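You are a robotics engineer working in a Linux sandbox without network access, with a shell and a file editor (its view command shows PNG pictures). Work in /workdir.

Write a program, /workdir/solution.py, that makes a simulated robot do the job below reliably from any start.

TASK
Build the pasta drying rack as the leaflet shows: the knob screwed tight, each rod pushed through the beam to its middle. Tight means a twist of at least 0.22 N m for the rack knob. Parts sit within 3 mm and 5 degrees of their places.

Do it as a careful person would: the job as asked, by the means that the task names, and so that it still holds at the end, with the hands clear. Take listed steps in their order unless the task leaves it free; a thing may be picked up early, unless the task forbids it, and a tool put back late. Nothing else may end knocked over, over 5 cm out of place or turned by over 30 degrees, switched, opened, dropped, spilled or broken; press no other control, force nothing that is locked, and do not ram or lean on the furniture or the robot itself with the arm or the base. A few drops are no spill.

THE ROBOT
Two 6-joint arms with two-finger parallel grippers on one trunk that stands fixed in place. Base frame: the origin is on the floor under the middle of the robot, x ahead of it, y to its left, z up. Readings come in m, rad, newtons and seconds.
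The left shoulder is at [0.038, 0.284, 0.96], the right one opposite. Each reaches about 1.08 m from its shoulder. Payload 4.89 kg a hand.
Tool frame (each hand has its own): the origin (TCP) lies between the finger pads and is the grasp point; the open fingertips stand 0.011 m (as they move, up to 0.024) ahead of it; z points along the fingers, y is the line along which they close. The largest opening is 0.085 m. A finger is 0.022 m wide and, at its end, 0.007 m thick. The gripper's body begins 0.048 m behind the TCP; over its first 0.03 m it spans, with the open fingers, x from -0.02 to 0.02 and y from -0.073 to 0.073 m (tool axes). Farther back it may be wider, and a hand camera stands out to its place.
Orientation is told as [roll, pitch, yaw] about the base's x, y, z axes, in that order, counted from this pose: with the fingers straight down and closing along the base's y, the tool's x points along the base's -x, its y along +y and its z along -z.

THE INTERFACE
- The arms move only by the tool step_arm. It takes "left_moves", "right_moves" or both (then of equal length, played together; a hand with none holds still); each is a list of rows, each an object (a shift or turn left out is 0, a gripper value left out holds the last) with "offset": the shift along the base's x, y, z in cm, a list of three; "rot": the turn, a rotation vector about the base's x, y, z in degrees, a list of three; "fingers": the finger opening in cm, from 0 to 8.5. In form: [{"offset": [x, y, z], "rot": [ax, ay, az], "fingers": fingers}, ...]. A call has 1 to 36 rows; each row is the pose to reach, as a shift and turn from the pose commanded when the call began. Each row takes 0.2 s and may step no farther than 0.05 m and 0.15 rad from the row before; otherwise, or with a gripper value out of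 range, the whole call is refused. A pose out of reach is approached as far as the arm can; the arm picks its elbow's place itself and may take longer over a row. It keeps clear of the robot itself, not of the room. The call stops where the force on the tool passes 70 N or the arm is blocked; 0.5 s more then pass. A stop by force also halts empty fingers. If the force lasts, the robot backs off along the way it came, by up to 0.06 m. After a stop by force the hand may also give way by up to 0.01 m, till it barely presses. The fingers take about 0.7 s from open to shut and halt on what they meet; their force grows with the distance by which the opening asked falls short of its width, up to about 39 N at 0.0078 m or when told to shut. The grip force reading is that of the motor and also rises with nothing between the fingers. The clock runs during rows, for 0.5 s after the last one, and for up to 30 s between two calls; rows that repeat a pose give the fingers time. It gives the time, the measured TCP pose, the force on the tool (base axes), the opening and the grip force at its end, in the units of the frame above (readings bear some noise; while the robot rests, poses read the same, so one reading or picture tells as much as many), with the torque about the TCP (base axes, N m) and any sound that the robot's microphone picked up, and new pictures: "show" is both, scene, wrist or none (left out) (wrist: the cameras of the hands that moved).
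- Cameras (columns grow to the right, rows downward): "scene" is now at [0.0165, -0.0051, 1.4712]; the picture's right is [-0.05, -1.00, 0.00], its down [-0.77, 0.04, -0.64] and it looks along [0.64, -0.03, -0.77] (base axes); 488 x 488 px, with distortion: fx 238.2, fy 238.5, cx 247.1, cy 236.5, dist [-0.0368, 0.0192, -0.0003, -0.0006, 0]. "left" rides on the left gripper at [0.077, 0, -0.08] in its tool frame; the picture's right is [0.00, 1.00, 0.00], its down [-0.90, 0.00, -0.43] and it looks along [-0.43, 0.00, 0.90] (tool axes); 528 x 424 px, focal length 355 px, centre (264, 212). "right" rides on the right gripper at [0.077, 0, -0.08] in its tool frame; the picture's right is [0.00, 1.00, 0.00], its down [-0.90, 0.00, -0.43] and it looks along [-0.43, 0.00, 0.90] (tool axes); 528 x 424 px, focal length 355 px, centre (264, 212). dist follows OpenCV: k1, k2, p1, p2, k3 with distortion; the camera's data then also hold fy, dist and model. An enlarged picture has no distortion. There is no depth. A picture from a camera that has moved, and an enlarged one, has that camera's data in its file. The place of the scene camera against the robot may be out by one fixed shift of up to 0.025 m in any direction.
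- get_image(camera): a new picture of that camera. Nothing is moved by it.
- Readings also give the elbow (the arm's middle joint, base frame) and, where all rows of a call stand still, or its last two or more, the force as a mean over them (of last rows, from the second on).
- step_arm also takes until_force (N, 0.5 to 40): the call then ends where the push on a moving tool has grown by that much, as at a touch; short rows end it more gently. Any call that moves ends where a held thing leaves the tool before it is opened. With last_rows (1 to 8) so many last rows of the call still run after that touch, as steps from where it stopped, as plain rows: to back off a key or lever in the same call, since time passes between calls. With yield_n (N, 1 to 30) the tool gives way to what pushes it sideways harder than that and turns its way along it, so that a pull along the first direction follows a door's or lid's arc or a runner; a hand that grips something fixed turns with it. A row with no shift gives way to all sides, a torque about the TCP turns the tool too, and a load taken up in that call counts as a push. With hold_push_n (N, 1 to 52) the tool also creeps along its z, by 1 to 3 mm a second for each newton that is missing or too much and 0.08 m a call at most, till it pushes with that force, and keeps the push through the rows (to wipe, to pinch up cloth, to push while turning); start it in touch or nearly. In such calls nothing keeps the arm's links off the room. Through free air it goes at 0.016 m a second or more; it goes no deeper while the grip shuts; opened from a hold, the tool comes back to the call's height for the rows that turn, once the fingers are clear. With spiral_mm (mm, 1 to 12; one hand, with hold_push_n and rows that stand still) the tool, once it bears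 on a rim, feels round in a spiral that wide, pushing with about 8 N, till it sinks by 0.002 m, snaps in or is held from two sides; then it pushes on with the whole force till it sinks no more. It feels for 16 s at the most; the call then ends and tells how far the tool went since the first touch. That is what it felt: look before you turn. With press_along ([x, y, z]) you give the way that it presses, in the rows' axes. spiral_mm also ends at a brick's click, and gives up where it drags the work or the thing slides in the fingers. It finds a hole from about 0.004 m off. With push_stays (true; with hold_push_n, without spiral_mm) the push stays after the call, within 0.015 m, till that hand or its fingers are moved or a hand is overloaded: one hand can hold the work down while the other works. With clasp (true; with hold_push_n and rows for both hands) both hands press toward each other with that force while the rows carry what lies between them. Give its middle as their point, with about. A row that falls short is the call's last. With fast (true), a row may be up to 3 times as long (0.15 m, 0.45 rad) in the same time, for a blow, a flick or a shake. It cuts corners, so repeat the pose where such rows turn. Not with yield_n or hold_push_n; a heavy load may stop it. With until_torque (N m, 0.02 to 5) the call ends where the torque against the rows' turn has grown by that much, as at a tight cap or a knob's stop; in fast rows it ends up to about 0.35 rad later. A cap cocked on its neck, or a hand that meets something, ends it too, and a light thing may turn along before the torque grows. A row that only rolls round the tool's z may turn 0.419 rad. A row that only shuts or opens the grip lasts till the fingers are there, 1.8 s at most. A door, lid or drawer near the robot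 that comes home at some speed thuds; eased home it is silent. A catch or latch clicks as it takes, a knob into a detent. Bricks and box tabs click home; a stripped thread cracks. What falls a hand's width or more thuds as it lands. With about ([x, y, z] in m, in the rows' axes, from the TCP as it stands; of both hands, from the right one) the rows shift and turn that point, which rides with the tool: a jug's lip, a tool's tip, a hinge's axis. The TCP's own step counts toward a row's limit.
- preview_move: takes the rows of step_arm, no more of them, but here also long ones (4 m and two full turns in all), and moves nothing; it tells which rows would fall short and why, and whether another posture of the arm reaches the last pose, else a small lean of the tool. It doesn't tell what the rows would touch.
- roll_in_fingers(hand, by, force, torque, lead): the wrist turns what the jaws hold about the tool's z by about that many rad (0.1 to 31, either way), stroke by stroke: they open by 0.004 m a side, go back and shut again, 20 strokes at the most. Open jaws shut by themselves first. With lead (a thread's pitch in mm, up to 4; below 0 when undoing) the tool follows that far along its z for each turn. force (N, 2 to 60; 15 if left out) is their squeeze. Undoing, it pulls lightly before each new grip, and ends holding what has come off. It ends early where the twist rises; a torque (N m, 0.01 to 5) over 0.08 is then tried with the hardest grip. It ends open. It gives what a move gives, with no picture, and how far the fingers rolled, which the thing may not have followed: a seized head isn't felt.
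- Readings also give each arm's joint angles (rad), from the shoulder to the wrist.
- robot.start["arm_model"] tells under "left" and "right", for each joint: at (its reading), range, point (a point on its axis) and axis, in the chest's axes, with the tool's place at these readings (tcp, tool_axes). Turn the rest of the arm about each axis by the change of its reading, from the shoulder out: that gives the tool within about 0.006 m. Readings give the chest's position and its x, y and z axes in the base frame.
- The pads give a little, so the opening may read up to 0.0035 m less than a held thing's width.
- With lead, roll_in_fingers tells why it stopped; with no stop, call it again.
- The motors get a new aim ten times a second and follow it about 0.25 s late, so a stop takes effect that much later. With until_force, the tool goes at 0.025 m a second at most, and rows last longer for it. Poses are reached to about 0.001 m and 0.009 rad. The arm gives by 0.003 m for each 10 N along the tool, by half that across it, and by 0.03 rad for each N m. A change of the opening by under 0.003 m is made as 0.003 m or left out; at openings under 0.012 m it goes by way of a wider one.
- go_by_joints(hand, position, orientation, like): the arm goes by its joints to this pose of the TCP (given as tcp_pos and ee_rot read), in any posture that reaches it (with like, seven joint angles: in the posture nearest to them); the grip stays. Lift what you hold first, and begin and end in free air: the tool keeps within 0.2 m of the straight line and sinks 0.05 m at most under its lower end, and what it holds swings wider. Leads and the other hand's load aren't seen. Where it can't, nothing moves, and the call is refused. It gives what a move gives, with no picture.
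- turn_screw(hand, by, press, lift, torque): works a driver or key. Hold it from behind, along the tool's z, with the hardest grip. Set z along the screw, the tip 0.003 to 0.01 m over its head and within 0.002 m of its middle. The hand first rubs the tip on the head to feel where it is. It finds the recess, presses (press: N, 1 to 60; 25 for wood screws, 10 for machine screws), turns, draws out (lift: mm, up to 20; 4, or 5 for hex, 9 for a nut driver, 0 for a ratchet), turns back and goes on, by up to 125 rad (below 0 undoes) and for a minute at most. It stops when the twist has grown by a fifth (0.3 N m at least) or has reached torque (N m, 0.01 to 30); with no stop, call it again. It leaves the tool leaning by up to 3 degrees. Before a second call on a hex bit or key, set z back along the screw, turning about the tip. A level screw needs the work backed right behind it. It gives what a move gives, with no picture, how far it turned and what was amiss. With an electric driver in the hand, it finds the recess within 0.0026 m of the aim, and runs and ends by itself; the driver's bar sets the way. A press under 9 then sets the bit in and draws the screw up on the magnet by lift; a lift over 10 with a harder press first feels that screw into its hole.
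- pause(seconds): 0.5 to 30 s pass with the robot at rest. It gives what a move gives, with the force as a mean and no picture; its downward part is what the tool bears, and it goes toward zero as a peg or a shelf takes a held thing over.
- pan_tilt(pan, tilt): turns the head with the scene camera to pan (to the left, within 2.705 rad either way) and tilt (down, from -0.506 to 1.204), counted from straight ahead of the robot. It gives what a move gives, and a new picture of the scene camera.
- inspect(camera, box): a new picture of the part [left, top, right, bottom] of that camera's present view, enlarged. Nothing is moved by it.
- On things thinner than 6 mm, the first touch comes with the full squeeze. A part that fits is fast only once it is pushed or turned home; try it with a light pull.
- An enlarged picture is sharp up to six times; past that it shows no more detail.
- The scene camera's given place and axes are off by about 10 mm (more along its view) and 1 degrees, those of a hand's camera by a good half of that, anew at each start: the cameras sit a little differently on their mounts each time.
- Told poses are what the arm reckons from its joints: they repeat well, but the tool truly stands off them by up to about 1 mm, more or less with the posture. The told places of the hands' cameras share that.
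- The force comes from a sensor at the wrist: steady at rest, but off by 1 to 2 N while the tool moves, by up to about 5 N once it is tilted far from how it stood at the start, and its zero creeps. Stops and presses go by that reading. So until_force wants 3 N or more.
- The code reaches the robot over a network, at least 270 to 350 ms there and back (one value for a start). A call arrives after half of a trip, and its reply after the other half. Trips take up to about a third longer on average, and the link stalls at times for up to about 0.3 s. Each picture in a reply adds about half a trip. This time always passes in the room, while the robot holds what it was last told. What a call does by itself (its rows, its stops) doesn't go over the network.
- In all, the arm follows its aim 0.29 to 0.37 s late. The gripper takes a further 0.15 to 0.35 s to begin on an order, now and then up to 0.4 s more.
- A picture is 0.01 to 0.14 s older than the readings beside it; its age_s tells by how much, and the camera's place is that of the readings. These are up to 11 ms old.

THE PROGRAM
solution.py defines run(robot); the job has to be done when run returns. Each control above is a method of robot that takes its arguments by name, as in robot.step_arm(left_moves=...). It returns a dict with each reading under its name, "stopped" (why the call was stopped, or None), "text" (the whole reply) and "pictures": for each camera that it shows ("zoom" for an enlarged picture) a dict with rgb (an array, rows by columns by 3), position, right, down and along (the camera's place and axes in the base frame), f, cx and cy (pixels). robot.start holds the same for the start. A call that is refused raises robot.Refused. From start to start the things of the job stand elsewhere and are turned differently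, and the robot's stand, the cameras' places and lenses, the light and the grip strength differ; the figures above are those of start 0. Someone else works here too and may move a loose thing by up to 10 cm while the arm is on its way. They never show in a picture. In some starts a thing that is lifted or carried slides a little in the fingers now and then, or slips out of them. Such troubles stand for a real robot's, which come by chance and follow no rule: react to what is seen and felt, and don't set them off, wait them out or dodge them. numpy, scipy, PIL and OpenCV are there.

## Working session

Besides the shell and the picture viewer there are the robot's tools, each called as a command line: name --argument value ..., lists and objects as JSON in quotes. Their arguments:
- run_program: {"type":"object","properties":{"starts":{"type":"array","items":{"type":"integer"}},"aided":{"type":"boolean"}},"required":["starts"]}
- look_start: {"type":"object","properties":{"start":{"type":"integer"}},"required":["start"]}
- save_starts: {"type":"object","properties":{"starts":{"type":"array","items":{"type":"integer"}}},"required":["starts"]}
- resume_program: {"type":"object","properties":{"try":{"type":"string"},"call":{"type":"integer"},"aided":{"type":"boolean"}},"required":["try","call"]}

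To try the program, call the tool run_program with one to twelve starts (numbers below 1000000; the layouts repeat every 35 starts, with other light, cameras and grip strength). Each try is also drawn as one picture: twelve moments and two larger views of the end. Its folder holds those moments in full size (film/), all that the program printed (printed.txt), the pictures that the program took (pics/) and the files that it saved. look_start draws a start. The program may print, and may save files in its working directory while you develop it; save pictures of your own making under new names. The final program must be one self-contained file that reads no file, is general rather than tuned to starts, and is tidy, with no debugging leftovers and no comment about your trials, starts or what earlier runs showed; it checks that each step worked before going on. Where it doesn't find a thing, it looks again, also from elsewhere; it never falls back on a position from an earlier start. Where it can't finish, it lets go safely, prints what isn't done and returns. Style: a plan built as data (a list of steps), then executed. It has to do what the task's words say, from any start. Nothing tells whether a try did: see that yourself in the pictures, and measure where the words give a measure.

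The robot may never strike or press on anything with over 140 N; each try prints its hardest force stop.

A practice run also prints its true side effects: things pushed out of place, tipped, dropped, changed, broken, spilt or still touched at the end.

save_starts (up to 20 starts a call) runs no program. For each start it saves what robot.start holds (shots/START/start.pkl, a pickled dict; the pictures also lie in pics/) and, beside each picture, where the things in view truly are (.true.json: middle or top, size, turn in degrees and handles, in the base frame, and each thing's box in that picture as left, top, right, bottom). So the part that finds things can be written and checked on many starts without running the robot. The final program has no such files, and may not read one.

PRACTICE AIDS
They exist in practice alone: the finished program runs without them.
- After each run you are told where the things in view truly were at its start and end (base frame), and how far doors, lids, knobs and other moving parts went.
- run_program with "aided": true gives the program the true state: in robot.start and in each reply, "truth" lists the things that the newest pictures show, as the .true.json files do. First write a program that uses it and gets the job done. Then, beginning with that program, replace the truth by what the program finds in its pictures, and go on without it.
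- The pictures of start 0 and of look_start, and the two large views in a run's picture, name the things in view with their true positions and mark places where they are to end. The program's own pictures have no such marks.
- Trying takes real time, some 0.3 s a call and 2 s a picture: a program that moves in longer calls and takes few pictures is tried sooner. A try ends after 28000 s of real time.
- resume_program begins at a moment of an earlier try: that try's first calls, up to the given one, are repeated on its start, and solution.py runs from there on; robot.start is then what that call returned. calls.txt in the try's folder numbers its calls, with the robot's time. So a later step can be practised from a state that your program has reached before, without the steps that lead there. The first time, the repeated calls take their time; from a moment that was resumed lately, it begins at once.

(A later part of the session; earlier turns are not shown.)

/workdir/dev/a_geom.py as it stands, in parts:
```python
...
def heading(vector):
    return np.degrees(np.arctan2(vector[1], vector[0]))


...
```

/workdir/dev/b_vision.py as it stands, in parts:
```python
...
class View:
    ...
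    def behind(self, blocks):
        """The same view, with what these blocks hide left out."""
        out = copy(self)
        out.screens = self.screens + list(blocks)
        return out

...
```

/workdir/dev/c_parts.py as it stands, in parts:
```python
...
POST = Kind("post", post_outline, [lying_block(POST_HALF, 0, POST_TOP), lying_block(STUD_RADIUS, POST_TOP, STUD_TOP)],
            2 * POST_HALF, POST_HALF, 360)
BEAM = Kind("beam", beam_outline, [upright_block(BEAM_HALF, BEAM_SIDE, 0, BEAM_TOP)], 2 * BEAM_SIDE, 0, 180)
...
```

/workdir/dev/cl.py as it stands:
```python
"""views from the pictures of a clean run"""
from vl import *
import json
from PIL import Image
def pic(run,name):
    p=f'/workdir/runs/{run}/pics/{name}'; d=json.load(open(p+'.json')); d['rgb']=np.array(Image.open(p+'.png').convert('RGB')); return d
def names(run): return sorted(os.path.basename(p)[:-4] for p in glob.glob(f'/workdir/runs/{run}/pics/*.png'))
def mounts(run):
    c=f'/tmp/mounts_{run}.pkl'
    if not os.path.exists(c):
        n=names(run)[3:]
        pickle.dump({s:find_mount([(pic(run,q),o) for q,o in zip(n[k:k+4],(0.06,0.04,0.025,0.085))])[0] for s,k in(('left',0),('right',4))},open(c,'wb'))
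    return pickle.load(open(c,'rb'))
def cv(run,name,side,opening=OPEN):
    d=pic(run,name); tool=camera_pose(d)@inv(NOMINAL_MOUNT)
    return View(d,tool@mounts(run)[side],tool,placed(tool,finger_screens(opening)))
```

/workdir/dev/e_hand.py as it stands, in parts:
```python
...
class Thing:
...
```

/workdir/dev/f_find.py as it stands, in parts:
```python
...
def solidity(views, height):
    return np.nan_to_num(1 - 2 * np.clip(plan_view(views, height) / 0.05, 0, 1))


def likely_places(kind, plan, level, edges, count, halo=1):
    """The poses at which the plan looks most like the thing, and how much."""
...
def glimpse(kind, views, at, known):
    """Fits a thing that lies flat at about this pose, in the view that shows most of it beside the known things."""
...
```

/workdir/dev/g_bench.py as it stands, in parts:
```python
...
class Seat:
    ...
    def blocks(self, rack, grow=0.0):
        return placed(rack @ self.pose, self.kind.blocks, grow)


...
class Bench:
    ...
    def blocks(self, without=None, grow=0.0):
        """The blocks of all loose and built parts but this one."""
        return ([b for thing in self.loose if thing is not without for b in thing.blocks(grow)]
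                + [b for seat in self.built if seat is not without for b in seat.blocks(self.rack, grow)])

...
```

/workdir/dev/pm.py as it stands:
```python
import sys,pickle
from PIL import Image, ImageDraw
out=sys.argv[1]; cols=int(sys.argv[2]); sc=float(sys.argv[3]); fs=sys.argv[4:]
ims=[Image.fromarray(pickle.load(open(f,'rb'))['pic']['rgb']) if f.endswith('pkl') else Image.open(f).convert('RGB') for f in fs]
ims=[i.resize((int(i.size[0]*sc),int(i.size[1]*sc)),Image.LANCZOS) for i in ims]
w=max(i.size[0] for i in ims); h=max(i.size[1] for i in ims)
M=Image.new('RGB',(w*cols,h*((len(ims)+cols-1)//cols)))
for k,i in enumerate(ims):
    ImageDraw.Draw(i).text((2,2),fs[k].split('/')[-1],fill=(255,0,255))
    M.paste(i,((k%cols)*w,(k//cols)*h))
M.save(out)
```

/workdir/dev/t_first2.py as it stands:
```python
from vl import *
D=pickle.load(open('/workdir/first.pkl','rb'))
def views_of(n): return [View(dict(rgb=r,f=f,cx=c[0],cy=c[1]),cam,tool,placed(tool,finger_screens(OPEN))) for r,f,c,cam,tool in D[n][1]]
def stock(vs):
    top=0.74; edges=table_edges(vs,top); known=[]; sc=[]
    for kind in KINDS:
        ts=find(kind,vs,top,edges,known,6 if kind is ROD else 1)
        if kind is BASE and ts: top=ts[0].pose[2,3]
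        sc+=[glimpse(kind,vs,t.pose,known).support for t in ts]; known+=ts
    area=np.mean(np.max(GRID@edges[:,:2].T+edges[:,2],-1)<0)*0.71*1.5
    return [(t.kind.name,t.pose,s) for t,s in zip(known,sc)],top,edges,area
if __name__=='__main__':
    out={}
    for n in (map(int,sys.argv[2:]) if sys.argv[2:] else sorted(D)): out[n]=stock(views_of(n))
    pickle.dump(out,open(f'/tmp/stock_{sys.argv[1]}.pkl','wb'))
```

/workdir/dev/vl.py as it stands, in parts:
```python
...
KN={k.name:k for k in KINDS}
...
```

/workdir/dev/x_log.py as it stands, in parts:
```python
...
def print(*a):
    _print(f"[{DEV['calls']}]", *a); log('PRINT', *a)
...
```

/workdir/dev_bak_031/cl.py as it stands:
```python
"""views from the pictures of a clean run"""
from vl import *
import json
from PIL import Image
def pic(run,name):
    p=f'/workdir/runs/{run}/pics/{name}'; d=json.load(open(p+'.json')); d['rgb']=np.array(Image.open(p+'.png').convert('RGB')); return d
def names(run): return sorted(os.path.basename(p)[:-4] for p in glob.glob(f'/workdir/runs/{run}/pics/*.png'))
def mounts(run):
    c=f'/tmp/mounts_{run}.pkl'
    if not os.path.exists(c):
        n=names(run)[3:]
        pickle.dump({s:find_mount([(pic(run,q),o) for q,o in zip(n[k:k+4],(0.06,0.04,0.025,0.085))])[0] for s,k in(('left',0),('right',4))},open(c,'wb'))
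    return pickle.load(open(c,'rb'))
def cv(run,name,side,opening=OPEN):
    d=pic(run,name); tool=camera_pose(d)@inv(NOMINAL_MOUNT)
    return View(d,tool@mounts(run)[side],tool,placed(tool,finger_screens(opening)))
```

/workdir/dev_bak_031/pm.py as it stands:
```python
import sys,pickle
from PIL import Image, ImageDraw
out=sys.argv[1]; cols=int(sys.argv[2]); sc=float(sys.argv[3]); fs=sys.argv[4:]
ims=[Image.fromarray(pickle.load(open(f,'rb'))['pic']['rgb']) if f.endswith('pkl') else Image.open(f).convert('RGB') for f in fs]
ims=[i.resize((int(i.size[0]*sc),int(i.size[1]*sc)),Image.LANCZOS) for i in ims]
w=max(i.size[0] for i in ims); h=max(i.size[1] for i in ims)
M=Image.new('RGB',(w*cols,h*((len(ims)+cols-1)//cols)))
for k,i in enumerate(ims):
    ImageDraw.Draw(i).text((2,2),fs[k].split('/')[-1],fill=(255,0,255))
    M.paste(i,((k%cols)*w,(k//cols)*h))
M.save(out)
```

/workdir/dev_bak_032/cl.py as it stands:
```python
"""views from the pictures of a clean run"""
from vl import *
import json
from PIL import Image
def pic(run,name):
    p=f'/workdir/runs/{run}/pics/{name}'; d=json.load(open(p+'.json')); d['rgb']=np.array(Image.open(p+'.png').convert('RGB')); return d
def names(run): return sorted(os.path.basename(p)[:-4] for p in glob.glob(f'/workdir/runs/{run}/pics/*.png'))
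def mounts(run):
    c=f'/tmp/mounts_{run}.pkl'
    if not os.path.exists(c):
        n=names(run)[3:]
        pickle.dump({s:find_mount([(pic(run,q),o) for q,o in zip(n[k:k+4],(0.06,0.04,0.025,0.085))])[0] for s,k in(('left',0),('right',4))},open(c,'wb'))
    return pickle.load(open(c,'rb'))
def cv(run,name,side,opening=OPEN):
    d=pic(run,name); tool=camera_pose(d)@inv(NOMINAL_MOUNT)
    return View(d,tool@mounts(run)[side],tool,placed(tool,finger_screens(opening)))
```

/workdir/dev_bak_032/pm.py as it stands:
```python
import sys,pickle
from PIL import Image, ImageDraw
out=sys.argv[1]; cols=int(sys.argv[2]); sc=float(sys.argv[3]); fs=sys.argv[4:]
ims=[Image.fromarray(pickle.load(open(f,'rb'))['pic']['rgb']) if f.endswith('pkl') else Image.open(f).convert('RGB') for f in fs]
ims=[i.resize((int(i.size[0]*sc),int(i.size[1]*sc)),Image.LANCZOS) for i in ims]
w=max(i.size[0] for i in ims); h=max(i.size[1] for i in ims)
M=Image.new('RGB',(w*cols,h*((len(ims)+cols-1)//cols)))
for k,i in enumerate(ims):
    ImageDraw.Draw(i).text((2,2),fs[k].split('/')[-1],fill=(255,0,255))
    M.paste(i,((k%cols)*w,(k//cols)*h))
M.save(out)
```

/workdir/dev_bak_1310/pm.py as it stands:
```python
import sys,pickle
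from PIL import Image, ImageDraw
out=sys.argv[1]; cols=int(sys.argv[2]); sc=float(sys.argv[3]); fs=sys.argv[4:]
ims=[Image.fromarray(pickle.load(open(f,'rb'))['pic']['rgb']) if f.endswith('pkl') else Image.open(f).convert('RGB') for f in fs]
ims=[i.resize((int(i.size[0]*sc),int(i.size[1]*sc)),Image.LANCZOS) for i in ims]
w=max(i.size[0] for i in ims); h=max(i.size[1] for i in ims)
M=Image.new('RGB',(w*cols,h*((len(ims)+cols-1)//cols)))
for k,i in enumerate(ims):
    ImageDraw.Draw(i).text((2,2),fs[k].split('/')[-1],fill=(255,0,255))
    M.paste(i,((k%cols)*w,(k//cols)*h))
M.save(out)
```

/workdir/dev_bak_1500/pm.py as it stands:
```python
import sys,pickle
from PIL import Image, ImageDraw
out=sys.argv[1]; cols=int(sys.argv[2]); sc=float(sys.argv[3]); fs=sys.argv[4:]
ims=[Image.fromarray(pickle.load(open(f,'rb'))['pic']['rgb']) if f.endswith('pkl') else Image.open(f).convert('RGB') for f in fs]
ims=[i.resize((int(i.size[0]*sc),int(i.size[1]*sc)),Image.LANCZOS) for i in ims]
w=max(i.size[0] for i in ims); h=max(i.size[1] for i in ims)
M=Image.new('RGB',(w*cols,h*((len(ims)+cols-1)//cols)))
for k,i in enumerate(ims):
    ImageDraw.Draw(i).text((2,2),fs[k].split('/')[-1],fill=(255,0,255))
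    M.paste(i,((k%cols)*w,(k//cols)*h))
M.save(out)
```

run_program --starts '[132,214,211,209,150,153,156,159,162,165,168,171]'

```text
start 132: the program ran to its end; ended at 1241 s after 448 calls; force stops 0; side effects: none; picture: runs/034_start132/film.png
truly, at the start (base frame, m): pasta rack base middle [0.886, -0.067, 0.758], turned 164.0 degrees; rack post middle [0.871, 0.11, 0.752], turned -92.0 degrees; rack beam middle [0.856, 0.19, 0.755], turned -2.0 degrees; spacer ring middle [0.864, 0.311, 0.744], turned 155.0 degrees; drying rod middle [0.771, -0.393, 0.757], turned 20.0 degrees; drying rod middle [0.809, -0.379, 0.757], turned 20.0 degrees; drying rod middle [0.847, -0.366, 0.757], turned 20.0 degrees; drying rod middle [0.884, -0.352, 0.757], turned 20.0 degrees; drying rod middle [0.922, -0.338, 0.757], turned 20.0 degrees; drying rod middle [0.959, -0.324, 0.757], turned 20.0 degrees; rack knob middle [0.746, 0.331, 0.753], turned -139.0 degrees; rod rest middle [0.866, -0.358, 0.748], turned -70.0 degrees
truly, at the end (base frame, m): pasta rack base middle [0.809, 0.107, 0.758], turned -145.0 degrees; rack post middle [0.809, 0.107, 0.884], turned -145.0 degrees; rack beam middle [0.809, 0.107, 0.99], turned -55.0 degrees; spacer ring middle [0.809, 0.107, 1.009], turned 125.0 degrees; drying rod middle [0.877, 0.009, 0.991], turned 124.0 degrees; drying rod middle [0.831, 0.075, 0.991], turned 125.0 degrees; drying rod middle [0.787, 0.141, 0.991], turned 125.0 degrees; drying rod middle [0.855, 0.042, 0.991], turned 125.0 degrees; drying rod middle [0.764, 0.174, 0.991], turned 125.0 degrees; drying rod middle [0.742, 0.207, 0.991], turned -56.0 degrees; rack knob middle [0.809, 0.107, 1.027], turned 174.0 degrees
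clear the site: the beam slipped out of the fingers
The rack is built.

start 214: the program ran to its end; ended at 782 s after 278 calls; force stops 0; side effects: none; picture: runs/034_start214/film.png
truly, at the start (base frame, m): pasta rack base middle [0.8, -0.142, 0.758], turned -105.0 degrees; rack post middle [0.815, 0.015, 0.752], turned -95.0 degrees; rack beam middle [0.817, 0.106, 0.755], turned -165.0 degrees; spacer ring middle [0.775, 0.209, 0.744], turned 155.0 degrees; drying rod middle [0.698, -0.456, 0.757], turned 16.0 degrees; drying rod middle [0.736, -0.445, 0.757], turned 16.0 degrees; drying rod middle [0.775, -0.433, 0.757], turned 16.0 degrees; drying rod middle [0.813, -0.422, 0.757], turned 16.0 degrees; drying rod middle [0.851, -0.411, 0.757], turned 16.0 degrees; drying rod middle [0.89, -0.399, 0.757], turned 16.0 degrees; rack knob middle [0.911, 0.231, 0.753], turned 29.0 degrees; rod rest middle [0.794, -0.427, 0.748], turned -74.0 degrees
truly, at the end (base frame, m): pasta rack base middle [0.8, -0.142, 0.758], turned -105.0 degrees; rack post middle [0.763, -0.013, 0.752], turned -96.0 degrees; rack beam middle [0.859, 0.389, 0.755], turned -180.0 degrees; spacer ring middle [0.83, 0.299, 0.744], turned 166.0 degrees; drying rod middle [0.698, -0.456, 0.757], turned 16.0 degrees; drying rod middle [0.736, -0.445, 0.757], turned 16.0 degrees; drying rod middle [0.775, -0.433, 0.757], turned 16.0 degrees; drying rod middle [0.813, -0.422, 0.757], turned 16.0 degrees; drying rod middle [0.851, -0.411, 0.757], turned 16.0 degrees; drying rod middle [0.89, -0.399, 0.757], turned 16.0 degrees; rack knob middle [0.911, 0.231, 0.753], turned 29.0 degrees
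find the parts: not to be found: beam
clear the site: the fingers met something on their way to the post
clear the site: the fingers missed the post
clear the site: the fingers missed the post
clear the site: neither hand can move the post
clear the site: neither hand can move the post
clear the site: neither hand can move the post
Not done: stand the post in the socket; lay the beam on the post; put the spacer ring on the stud; screw the knob on; tighten the knob; push the first inner rod to its middle; push the second inner rod to its middle; push the first middle rod to its middle; push the second middle rod to its middle; push the first outer rod to its middle; push the second outer rod to its middle; check all rods; square the beam to the base; take the hands away

start 211: the program ran to its end; ended at 1132 s after 426 calls; force stops 0; side effects: none; picture: runs/034_start211/film.png
truly, at the start (base frame, m): pasta rack base middle [0.904, -0.128, 0.758], turned 7.0 degrees; rack post middle [0.878, 0.055, 0.752], turned -88.0 degrees; rack beam middle [0.844, 0.122, 0.755], turned -5.0 degrees; spacer ring middle [0.763, 0.229, 0.744], turned -43.0 degrees; drying rod middle [0.809, -0.446, 0.757], turned 23.0 degrees; drying rod middle [0.845, -0.43, 0.757], turned 23.0 degrees; drying rod middle [0.882, -0.415, 0.757], turned 23.0 degrees; drying rod middle [0.919, -0.399, 0.757], turned 23.0 degrees; drying rod middle [0.956, -0.384, 0.757], turned 23.0 degrees; drying rod middle [0.993, -0.368, 0.757], turned 23.0 degrees; rack knob middle [0.861, 0.244, 0.753], turned -83.0 degrees
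truly, at the end (base frame, m): pasta rack base middle [0.807, 0.105, 0.758], turned 35.0 degrees; rack post middle [0.807, 0.105, 0.884], turned -145.0 degrees; rack beam middle [0.806, 0.105, 0.99], turned -55.0 degrees; spacer ring middle [0.807, 0.105, 1.009], turned -84.0 degrees; drying rod middle [0.876, 0.007, 0.991], turned 125.0 degrees; drying rod middle [0.829, 0.071, 0.991], turned 125.0 degrees; drying rod middle [0.783, 0.138, 0.991], turned 125.0 degrees; drying rod middle [0.852, 0.038, 0.991], turned 125.0 degrees; drying rod middle [0.762, 0.171, 0.991], turned 125.0 degrees; drying rod middle [0.739, 0.204, 0.991], turned -55.0 degrees; rack knob middle [0.807, 0.105, 1.027], turned -137.0 degrees
lay the beam on the post: the beam slipped out of the fingers
The rack is built.

start 209: the program ran to its end; ended at 791 s after 267 calls; force stops 0; side effects: none; picture: runs/034_start209/film.png
truly, at the start (base frame, m): pasta rack base middle [0.897, -0.178, 0.758], turned 89.0 degrees; rack post middle [0.959, 0.043, 0.752], turned -99.0 degrees; rack beam middle [0.93, 0.165, 0.755], turned -26.0 degrees; spacer ring middle [0.827, -0.041, 0.744], turned -180.0 degrees; drying rod middle [0.822, -0.419, 0.757], turned -6.0 degrees; drying rod middle [0.862, -0.422, 0.757], turned -6.0 degrees; drying rod middle [0.902, -0.426, 0.757], turned -6.0 degrees; drying rod middle [0.942, -0.43, 0.757], turned -6.0 degrees; drying rod middle [0.982, -0.434, 0.757], turned -6.0 degrees; drying rod middle [1.022, -0.438, 0.757], turned -6.0 degrees; rack knob middle [0.774, -0.002, 0.753], turned -121.0 degrees; rod rest middle [0.923, -0.428, 0.748], turned -96.0 degrees
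truly, at the end (base frame, m): pasta rack base middle [0.804, 0.106, 0.758], turned 125.0 degrees; rack post middle [0.804, 0.106, 0.884], turned -146.0 degrees; rack beam middle [0.804, 0.106, 0.99], turned -56.0 degrees; spacer ring middle [0.804, 0.106, 1.009], turned 154.0 degrees; drying rod middle [0.822, -0.419, 0.757], turned -6.0 degrees; drying rod middle [0.862, -0.422, 0.757], turned -6.0 degrees; drying rod middle [0.902, -0.426, 0.757], turned -6.0 degrees; drying rod middle [0.942, -0.43, 0.757], turned -6.0 degrees; drying rod middle [0.982, -0.434, 0.757], turned -6.0 degrees; drying rod middle [1.022, -0.438, 0.757], turned -6.0 degrees; rack knob middle [0.804, 0.106, 1.027], turned -149.0 degrees
push the first inner rod to its middle: neither hand can move the rod
push the first inner rod to its middle: neither hand can move the rod
push the first inner rod to its middle: neither hand can move the rod
push the first inner rod to its middle: neither hand can move the rod
push the first inner rod to its middle: neither hand can move the rod
push the first inner rod to its middle: neither hand can move the rod
Not done: push the first inner rod to its middle; push the second inner rod to its middle; push the first middle rod to its middle; push the second middle rod to its middle; push the first outer rod to its middle; push the second outer rod to its middle; check all rods; square the beam to the base; take the hands away

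start 150: the program ran to its end; ended at 1327 s after 503 calls; force stops 0; side effects: none; picture: runs/034_start150/film.png
truly, at the start (base frame, m): pasta rack base middle [0.886, -0.005, 0.758], turned 52.0 degrees; rack post middle [0.896, 0.16, 0.752], turned -89.0 degrees; rack beam middle [0.827, 0.272, 0.755], turned -24.0 degrees; drying rod middle [0.746, -0.291, 0.757], turned -1.0 degrees; drying rod middle [0.786, -0.292, 0.757], turned -1.0 degrees; drying rod middle [0.826, -0.293, 0.757], turned -1.0 degrees; drying rod middle [0.866, -0.294, 0.757], turned -1.0 degrees; drying rod middle [0.906, -0.295, 0.757], turned -1.0 degrees; drying rod middle [0.946, -0.296, 0.757], turned -1.0 degrees; rack knob middle [0.807, 0.423, 0.753], turned 122.0 degrees; rod rest middle [0.847, -0.293, 0.748], turned -91.0 degrees
truly, at the end (base frame, m): pasta rack base middle [0.804, 0.104, 0.758], turned 35.0 degrees; rack post middle [0.804, 0.104, 0.884], turned -145.0 degrees; rack beam middle [0.804, 0.104, 0.99], turned -56.0 degrees; spacer ring middle [0.804, 0.104, 1.009], turned 24.0 degrees; drying rod middle [0.827, 0.071, 0.991], turned -56.0 degrees; drying rod middle [0.737, 0.204, 0.991], turned -55.0 degrees; drying rod middle [0.872, 0.005, 0.991], turned 124.0 degrees; drying rod middle [0.759, 0.171, 0.991], turned -56.0 degrees; drying rod middle [0.85, 0.038, 0.991], turned -56.0 degrees; drying rod middle [0.781, 0.137, 0.991], turned -56.0 degrees; rack knob middle [0.804, 0.104, 1.027], turned 64.0 degrees
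push the second middle rod to its middle: the rod isn't where it lay
The rack is built.

start 153: the program ran to its end; ended at 1084 s after 401 calls; force stops 0; side effects: none; picture: runs/034_start153/film.png
truly, at the start (base frame, m): pasta rack base middle [0.893, -0.08, 0.758], turned -99.0 degrees; rack post middle [0.84, 0.09, 0.752], turned -101.0 degrees; rack beam middle [0.93, 0.377, 0.755], turned 84.0 degrees; spacer ring middle [0.842, 0.223, 0.744], turned -17.0 degrees; drying rod middle [0.702, -0.382, 0.757], turned 11.0 degrees; drying rod middle [0.741, -0.374, 0.757], turned 11.0 degrees; drying rod middle [0.78, -0.367, 0.757], turned 11.0 degrees; drying rod middle [0.819, -0.36, 0.757], turned 11.0 degrees; drying rod middle [0.859, -0.352, 0.757], turned 11.0 degrees; drying rod middle [0.898, -0.345, 0.757], turned 11.0 degrees; rack knob middle [0.688, 0.182, 0.753], turned -97.0 degrees; rod rest middle [0.8, -0.363, 0.748], turned -79.0 degrees
truly, at the end (base frame, m): pasta rack base middle [0.761, 0.062, 0.758], turned -45.0 degrees; rack post middle [0.761, 0.062, 0.884], turned -135.0 degrees; rack beam middle [0.762, 0.063, 0.99], turned -46.0 degrees; spacer ring middle [0.761, 0.062, 1.009], turned -34.0 degrees; drying rod middle [0.846, -0.022, 0.991], turned 134.0 degrees; drying rod middle [0.79, 0.034, 0.991], turned 134.0 degrees; drying rod middle [0.734, 0.091, 0.991], turned 134.0 degrees; drying rod middle [0.817, 0.006, 0.991], turned 135.0 degrees; drying rod middle [0.706, 0.121, 0.991], turned 135.0 degrees; drying rod middle [0.677, 0.149, 0.991], turned 135.0 degrees; rack knob middle [0.761, 0.062, 1.027], turned -119.0 degrees
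The rack is built.

start 156: the program ran to its end; ended at 1021 s after 388 calls; force stops 0; side effects: none; picture: runs/034_start156/film.png
truly, at the start (base frame, m): pasta rack base middle [0.856, 0.065, 0.758], turned -3.0 degrees; rack post middle [0.905, 0.222, 0.752], turned -90.0 degrees; rack beam middle [0.85, 0.294, 0.755], turned -7.0 degrees; spacer ring middle [1.036, 0.398, 0.744], turned -57.0 degrees; drying rod middle [0.816, -0.291, 0.757], turned 28.0 degrees; drying rod middle [0.852, -0.272, 0.757], turned 28.0 degrees; drying rod middle [0.887, -0.254, 0.757], turned 28.0 degrees; drying rod middle [0.922, -0.235, 0.757], turned 28.0 degrees; drying rod middle [0.958, -0.216, 0.757], turned 28.0 degrees; drying rod middle [0.993, -0.197, 0.757], turned 28.0 degrees; rack knob middle [0.714, 0.097, 0.753], turned -27.0 degrees; rod rest middle [0.905, -0.244, 0.748], turned -62.0 degrees
truly, at the end (base frame, m): pasta rack base middle [0.807, 0.105, 0.758], turned -55.0 degrees; rack post middle [0.807, 0.105, 0.884], turned -146.0 degrees; rack beam middle [0.808, 0.105, 0.99], turned -55.0 degrees; spacer ring middle [0.807, 0.105, 1.009], turned -84.0 degrees; drying rod middle [0.762, 0.171, 0.991], turned 125.0 degrees; drying rod middle [0.83, 0.072, 0.991], turned 125.0 degrees; drying rod middle [0.785, 0.138, 0.991], turned 125.0 degrees; drying rod middle [0.855, 0.04, 0.991], turned 125.0 degrees; drying rod middle [0.876, 0.006, 0.991], turned -55.0 degrees; drying rod middle [0.74, 0.204, 0.991], turned -55.0 degrees; rack knob middle [0.807, 0.105, 1.027], turned -74.0 degrees
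The rack is built.

start 159: the program ran to its end; ended at 1078 s after 399 calls; force stops 0; side effects: none; picture: runs/034_start159/film.png
truly, at the start (base frame, m): pasta rack base middle [0.827, -0.058, 0.758], turned -3.0 degrees; rack post middle [0.822, 0.08, 0.752], turned -93.0 degrees; rack beam middle [0.823, 0.157, 0.755], turned 1.0 degrees; spacer ring middle [0.834, 0.204, 0.744], turned -71.0 degrees; drying rod middle [0.682, -0.367, 0.757], turned -2.0 degrees; drying rod middle [0.722, -0.369, 0.757], turned -2.0 degrees; drying rod middle [0.762, -0.37, 0.757], turned -2.0 degrees; drying rod middle [0.802, -0.371, 0.757], turned -2.0 degrees; drying rod middle [0.842, -0.373, 0.757], turned -2.0 degrees; drying rod middle [0.882, -0.374, 0.757], turned -2.0 degrees; rack knob middle [0.801, 0.294, 0.753], turned 48.0 degrees; rod rest middle [0.783, -0.371, 0.748], turned -92.0 degrees
truly, at the end (base frame, m): pasta rack base middle [0.762, 0.061, 0.758], turned 45.0 degrees; rack post middle [0.762, 0.061, 0.884], turned -135.0 degrees; rack beam middle [0.762, 0.062, 0.99], turned -45.0 degrees; spacer ring middle [0.761, 0.061, 1.009], turned -27.0 degrees; drying rod middle [0.678, 0.147, 0.991], turned -45.0 degrees; drying rod middle [0.706, 0.119, 0.991], turned 135.0 degrees; drying rod middle [0.819, 0.006, 0.991], turned 135.0 degrees; drying rod middle [0.734, 0.091, 0.991], turned 135.0 degrees; drying rod middle [0.79, 0.034, 0.991], turned 135.0 degrees; drying rod middle [0.846, -0.023, 0.991], turned -45.0 degrees; rack knob middle [0.762, 0.061, 1.027], turned 13.0 degrees
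The rack is built.

start 162: the program ran to its end; ended at 1066 s after 389 calls; force stops 0; side effects: none; picture: runs/034_start162/film.png
truly, at the start (base frame, m): pasta rack base middle [0.9, -0.126, 0.758], turned -79.0 degrees; rack post middle [0.806, 0.022, 0.752], turned -91.0 degrees; rack beam middle [0.835, 0.283, 0.755], turned -13.0 degrees; spacer ring middle [0.806, 0.085, 0.744], turned -2.0 degrees; drying rod middle [0.72, -0.448, 0.757], turned 15.0 degrees; drying rod middle [0.758, -0.437, 0.757], turned 15.0 degrees; drying rod middle [0.797, -0.427, 0.757], turned 15.0 degrees; drying rod middle [0.836, -0.417, 0.757], turned 15.0 degrees; drying rod middle [0.874, -0.407, 0.757], turned 15.0 degrees; drying rod middle [0.913, -0.397, 0.757], turned 15.0 degrees; rack knob middle [0.685, 0.164, 0.753], turned -156.0 degrees
truly, at the end (base frame, m): pasta rack base middle [0.761, 0.061, 0.758], turned -45.0 degrees; rack post middle [0.761, 0.061, 0.884], turned -134.0 degrees; rack beam middle [0.761, 0.062, 0.99], turned -44.0 degrees; spacer ring middle [0.761, 0.061, 1.009], turned -2.0 degrees; drying rod middle [0.847, -0.022, 0.991], turned 135.0 degrees; drying rod middle [0.79, 0.033, 0.991], turned 136.0 degrees; drying rod middle [0.732, 0.089, 0.991], turned 136.0 degrees; drying rod middle [0.819, 0.006, 0.991], turned 136.0 degrees; drying rod middle [0.705, 0.117, 0.991], turned 135.0 degrees; drying rod middle [0.677, 0.146, 0.991], turned -45.0 degrees; rack knob middle [0.761, 0.061, 1.027], turned 174.0 degrees
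The rack is built.

start 165: the program ran to its end; ended at 1549 s after 589 calls; force stops 0; side effects: none; picture: runs/034_start165/film.png
truly, at the start (base frame, m): pasta rack base middle [0.874, -0.18, 0.758], turned 101.0 degrees; rack post middle [0.907, -0.007, 0.752], turned -86.0 degrees; rack beam middle [0.966, 0.113, 0.755], turned -7.0 degrees; spacer ring middle [0.929, 0.182, 0.744], turned -149.0 degrees; drying rod middle [0.781, -0.49, 0.757], turned 10.0 degrees; drying rod middle [0.82, -0.483, 0.757], turned 10.0 degrees; drying rod middle [0.859, -0.476, 0.757], turned 10.0 degrees; drying rod middle [0.899, -0.468, 0.757], turned 10.0 degrees; drying rod middle [0.938, -0.461, 0.757], turned 10.0 degrees; drying rod middle [0.977, -0.454, 0.757], turned 10.0 degrees; rack knob middle [0.744, 0.274, 0.753], turned 29.0 degrees; rod rest middle [0.88, -0.472, 0.748], turned -80.0 degrees
truly, at the end (base frame, m): pasta rack base middle [0.807, 0.107, 0.758], turned 124.0 degrees; rack post middle [0.807, 0.107, 0.884], turned -147.0 degrees; rack beam middle [0.807, 0.107, 0.99], turned -56.0 degrees; spacer ring middle [0.807, 0.107, 1.009], turned -116.0 degrees; drying rod middle [0.74, 0.207, 0.991], turned 124.0 degrees; drying rod middle [0.784, 0.14, 0.991], turned 124.0 degrees; drying rod middle [0.852, 0.04, 0.991], turned 124.0 degrees; drying rod middle [0.763, 0.173, 0.991], turned 124.0 degrees; drying rod middle [0.875, 0.008, 0.991], turned 124.0 degrees; drying rod middle [0.829, 0.074, 0.991], turned -56.0 degrees; rack knob middle [0.807, 0.107, 1.027], turned -1.0 degrees
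put the spacer ring on the stud: the fingers missed the spacer ring
push the first inner rod to its middle: the rod slipped out of the fingers
push the first outer rod to its middle: the beam isn't where it was
The rack is built.

start 168: the program ran to its end; ended at 1444 s after 558 calls; force stops 0; side effects: none; picture: runs/034_start168/film.png
truly, at the start (base frame, m): pasta rack base middle [0.873, -0.048, 0.758], turned 64.0 degrees; rack post middle [0.839, 0.11, 0.752], turned -90.0 degrees; rack beam middle [0.842, 0.163, 0.755], turned 4.0 degrees; spacer ring middle [0.757, 0.299, 0.744], turned -179.0 degrees; drying rod middle [0.787, -0.358, 0.757], turned 11.0 degrees; drying rod middle [0.826, -0.351, 0.757], turned 11.0 degrees; drying rod middle [0.865, -0.343, 0.757], turned 11.0 degrees; drying rod middle [0.904, -0.335, 0.757], turned 11.0 degrees; drying rod middle [0.944, -0.328, 0.757], turned 11.0 degrees; drying rod middle [0.983, -0.32, 0.757], turned 11.0 degrees; rack knob middle [0.815, 0.27, 0.753], turned -57.0 degrees
truly, at the end (base frame, m): pasta rack base middle [0.764, 0.064, 0.758], turned 138.0 degrees; rack post middle [0.764, 0.064, 0.884], turned -132.0 degrees; rack beam middle [0.764, 0.064, 0.99], turned -42.0 degrees; spacer ring middle [0.765, 0.064, 1.009], turned 167.0 degrees; drying rod middle [0.853, -0.016, 0.991], turned -43.0 degrees; drying rod middle [0.797, 0.041, 0.991], turned 138.0 degrees; drying rod middle [0.737, 0.093, 0.992], turned 138.0 degrees; drying rod middle [0.824, 0.011, 0.991], turned 138.0 degrees; drying rod middle [0.707, 0.12, 0.992], turned 138.0 degrees; drying rod middle [1.026, -0.189, 0.745], turned 179.0 degrees; rack knob middle [0.764, 0.064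, 1.027], turned -95.0 degrees
push the first outer rod to its middle: the rod slipped out of the fingers
push the second outer rod to its middle: the rod slipped out of the fingers
push the second outer rod to its middle: neither hand can move the rod
push the second outer rod to its middle: neither hand can move the rod
push the second outer rod to its middle: neither hand can move the rod
push the second outer rod to its middle: neither hand can move the rod
push the second outer rod to its middle: neither hand can move the rod
Not done: push the second outer rod to its middle; check all rods; square the beam to the base; take the hands away

start 171: the program ran to its end; ended at 1051 s after 391 calls; force stops 0; side effects: none; picture: runs/034_start171/film.png
truly, at the start (base frame, m): pasta rack base middle [0.924, -0.158, 0.758], turned -15.0 degrees; rack post middle [0.841, 0.0, 0.752], turned -92.0 degrees; rack beam middle [0.844, 0.266, 0.755], turned -17.0 degrees; spacer ring middle [0.759, 0.089, 0.744], turned 81.0 degrees; drying rod middle [0.825, -0.422, 0.757], turned -14.0 degrees; drying rod middle [0.864, -0.432, 0.757], turned -14.0 degrees; drying rod middle [0.903, -0.442, 0.757], turned -14.0 degrees; drying rod middle [0.941, -0.452, 0.757], turned -14.0 degrees; drying rod middle [0.98, -0.461, 0.757], turned -14.0 degrees; drying rod middle [1.019, -0.471, 0.757], turned -14.0 degrees; rack knob middle [0.841, 0.173, 0.753], turned 48.0 degrees; rod rest middle [0.923, -0.447, 0.748], turned -104.0 degrees
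truly, at the end (base frame, m): pasta rack base middle [0.761, 0.061, 0.758], turned 45.0 degrees; rack post middle [0.76, 0.061, 0.884], turned -135.0 degrees; rack beam middle [0.76, 0.061, 0.99], turned -45.0 degrees; spacer ring middle [0.76, 0.061, 1.009], turned 66.0 degrees; drying rod middle [0.845, -0.024, 0.991], turned -45.0 degrees; drying rod middle [0.817, 0.004, 0.991], turned -45.0 degrees; drying rod middle [0.732, 0.09, 0.991], turned -45.0 degrees; drying rod middle [0.789, 0.033, 0.991], turned -45.0 degrees; drying rod middle [0.705, 0.118, 0.991], turned -45.0 degrees; drying rod middle [0.677, 0.147, 0.991], turned 134.0 degrees; rack knob middle [0.76, 0.061, 1.027], turned 30.0 degrees
The rack is built.
```

```bash
cd /workdir; cp solution.py sol_clean_034.py; cd dev; export OMP_NUM_THREADS=1 OPENBLAS_NUM_THREADS=1; for r in 214 209; do ls ../runs/034_start$r/pics | grep png | sed 's/.png//' | tr '\n' ' '; echo; done; A=../runs/034_start214/pics; B=../runs/034_start209/pics; python pm.py /workdir/pics/m.png 3 1 $(ls $A/*.png | sed -n 12,14p) $(ls $B/*.png | sed -n 12,14p)
```

```text
000_left 000_right 000_scene 005_left 008_zoom 010_zoom 013_left 018_right 021_zoom 023_zoom 026_right 028_right 032_left 035_left 040_right 042_right 048_left 050_left 053_left 055_left 058_left 060_left 063_zoom 065_zoom 068_zoom 070_zoom 073_left 075_left 079_right 081_right 085_left 088_zoom 090_left 093_left 097_right 099_right 104_left 106_left 110_zoom 112_zoom 115_right 117_right 121_zoom 123_zoom 125_zoom 128_zoom 132_right 135_left 137_left 140_left 142_left 144_left 146_left 150_right 153_zoom 159_zoom 161_zoom 168_left 175_right 179_left 181_left 186_right 189_right 192_zoom 195_right 200_zoom 202_zoom 205_left 210_left 212_left 219_left 227_right 231_left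 233_left 237_right 240_right 245_left 248_left 251_left 256_left 258_left 264_left 274_right 277_left 279_left 284_right 287_right 290_zoom 292_right 294_zoom 296_right 299_right 302_left 304_left 307_right 311_left 313_left 316_right 319_left 321_left 
000_left 000_right 000_scene 005_left 008_zoom 010_zoom 013_left 018_right 021_zoom 023_zoom 026_right 028_right 032_left 035_left 040_right 045_left 047_left 054_left 057_left 064_zoom 071_zoom 073_zoom 082_left 088_left 090_left 100_right 106_right 109_right 114_right 120_zoom 126_zoom 129_zoom 135_left 141_zoom 144_zoom 146_left 147_zoom 159_left 164_left 166_left 169_zoom 171_zoom 173_left 178_left 183_zoom 189_zoom 191_zoom 193_zoom 195_zoom 197_zoom 207_zoom 213_zoom 215_zoom 217_zoom 219_zoom 221_zoom 234_zoom 236_zoom 262_right 266_left 268_left 271_right 274_left 276_left 280_right 283_left 285_left 288_right 291_left 294_left 297_right 300_left 302_left 306_right 309_left 311_left 
```

View /workdir/pics/m.png

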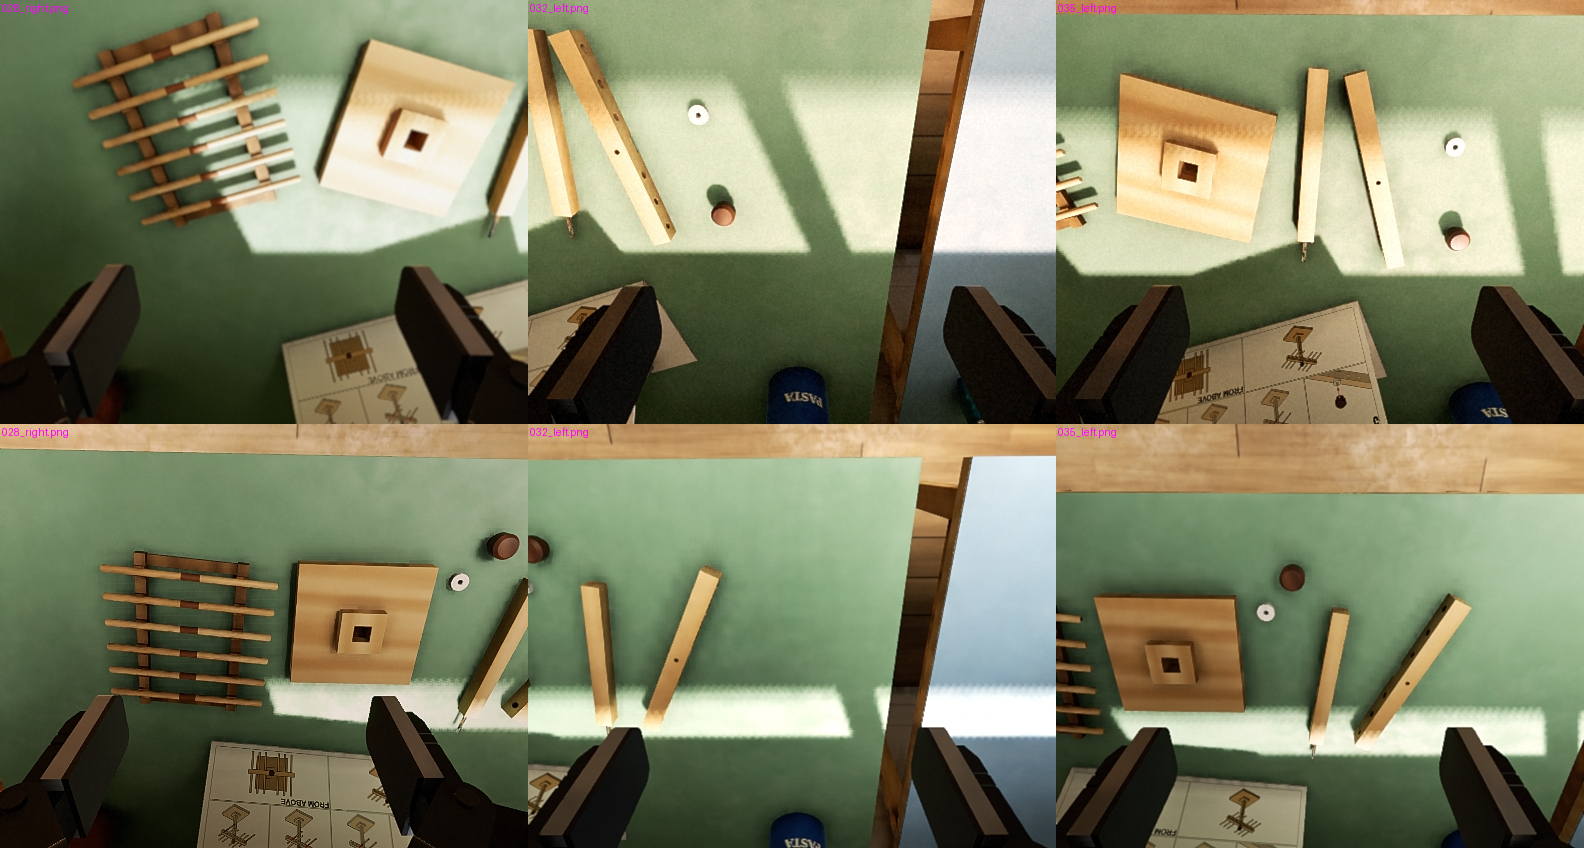

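```bash
cd /workdir/dev; export OMP_NUM_THREADS=1 OPENBLAS_NUM_THREADS=1; cat > t_214.py <<'E'
from t_first2 import *
from cl import cv,names
imgs=[]
for n in (214,209,211):
    run=f'034_start{n}'; ns=[q for q in names(run)[11:] if 'zoom' not in q][:3]; vs=[cv(run,q,q[4:]) for q in ns]
    D[n]=(run,[(v.rgb.astype(np.uint8),v.f,v.centre+0.5,v.camera,v.tool) for v in vs])
    L,top,edges,_=stock(vs); print(n,top)
    for k,p,s in L: print('  ',k,p[:3,3],round(heading(p[:,0])),round(float(s),2))
    known=[Thing(KN[k],p) for k,p,s in L if k in('base','rod rest')]
    for kind in (BEAM,POST):
        screens=[b for t in known for b in t.blocks(0.005)]
        plan=solidity([v.behind(screens) for v in vs], top+kind.level+kind.blocks[0].frame[2,3]+0.7*kind.blocks[0].half[2])
        for at,l in likely_places(kind,plan,top+kind.level,edges,4): print('    ',kind.name,at[:3,3],round(heading(at[:,0])),l,np.round(glimpse(kind,vs,at,known)[1:],2))
    imgs.append(cv2.resize(((plan+1)*127).astype(np.uint8),None,fx=2,fy=2))
cv2.imwrite('/workdir/pics/m.png',np.vstack(imgs))
pickle.dump(D,open('/workdir/first.pkl','wb'))
E
python t_214.py
```

```text
214 0.7387614432165053
   base [ 0.8   -0.141  0.739] 75 0.98
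   rod rest [ 0.788 -0.428  0.739] 107 0.66
   post [1.03  0.093 0.751] -70 0.57
   rod [ 0.733 -0.446  0.756] 107 0.98
   rod [ 0.771 -0.435  0.756] 107 0.92
   rod [ 0.81  -0.424  0.756] 107 0.95
   rod [ 0.849 -0.412  0.756] 107 0.73
   rod [ 0.694 -0.458  0.756] 106 0.96
   rod [ 0.756 -0.524  0.744] 107 0.51
     beam [0.954 0.207 0.739] 92 0.48435202 [  0.25   0.15 494.  ]
     beam [ 1.074 -0.036  0.739] 108 0.48309046 [  0.46   0.39 512.  ]
     beam [ 1.104 -0.132  0.739] 108 0.4716802 [  0.45   0.33 365.  ]
     beam [0.852 0.384 0.739] 24 0.46794346 [  0.22   0.07 442.  ]
     post [ 1.107 -0.126  0.751] 108 0.5125982 [  0.39   0.38 531.  ]
     post [0.963 0.111 0.751] 92 0.5027691 [  0.25   0.23 496.  ]
     post [0.969 0.435 0.751] -156 0.4941658 [  0.33   0.19 402.  ]
     post [0.954 0.345 0.751] -88 0.49321502 [  0.28   0.27 503.  ]
209 0.7364373348290085
   base [ 0.895 -0.176  0.736] 89 0.97
   rod rest [ 0.918 -0.426  0.736] 84 0.78
   beam [0.927 0.166 0.736] 154 0.91
   post [0.819 0.063 0.748] -8 0.93
   rod [ 0.9   -0.425  0.753] 84 0.99
   rod [ 0.86  -0.422  0.753] 84 0.98
   rod [ 0.939 -0.429  0.753] 84 0.95
   rod [ 0.98  -0.434  0.753] 84 0.89
   rod [ 0.82  -0.417  0.753] 84 0.99
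   rod [ 1.133 -0.285  0.753] 83 0.85
   knob [0.772 0.003 0.736] 0 0.98
   spacer ring [ 0.824 -0.041  0.736] 0 0.86
     beam [0.948 0.045 0.736] 172 0.72756827 [  0.47   0.39 428.  ]
     beam [0.921 0.165 0.736] 152 0.67154384 [  0.91   0.9  512.  ]
     beam [ 1.128 -0.267  0.736] 84 0.610239 [  0.44   0.37 471.  ]
     beam [0.849 0.06  0.736] 172 0.5464347 [  0.28   0.14 512.  ]
     post [0.816 0.063 0.748] -8 0.75178415 [  0.97   0.85 411.  ]
     post [1.041 0.033 0.748] 172 0.7382527 [  0.71   0.45 521.  ]
     post [1.005 0.12  0.748] 152 0.71841365 [  0.36   0.31 531.  ]
     post [0.795 0.231 0.748] -28 0.6423563 [  0.58   0.38 498.  ]
211 0.7374117281333696
   base [ 0.904 -0.127  0.737] 7 0.89
   rod rest [ 0.897 -0.406  0.737] 113 0.73
   beam [0.843 0.121 0.737] 175 0.92
   post [0.738 0.049 0.749] 2 0.93
   rod [ 0.956 -0.383  0.754] 113 0.99
   rod [ 0.845 -0.43   0.754] 113 0.99
   rod [ 0.919 -0.399  0.754] 113 0.98
   rod [ 0.882 -0.415  0.754] 113 0.99
   rod [ 0.993 -0.368  0.754] 113 0.93
   rod [ 0.808 -0.446  0.754] 113 0.98
   knob [0.861 0.245 0.737] 0 0.94
   spacer ring [0.762 0.229 0.737] 0 0.97
     beam [0.843 0.123 0.737] 176 0.74741876 [  0.92   0.86 466.  ]
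     beam [0.873 0.057 0.737] 4 0.7138755 [  0.42   0.42 494.  ]
     beam [ 1.107 -0.084  0.737] 96 0.5288496 [  0.4    0.31 393.  ]
     beam [1.092 0.066 0.737] 96 0.5081577 [  0.46   0.38 494.  ]
     post [0.738 0.048 0.749] 4 0.79842836 [  0.93   0.87 498.  ]
     post [0.975 0.063 0.749] -176 0.7911786 [  0.77   0.73 507.  ]
     post [0.753 0.129 0.749] -4 0.64533335 [  0.48   0.33 518.  ]
     post [0.936 0.117 0.749] 176 0.6130601 [  0.54   0.49 531.  ]
```

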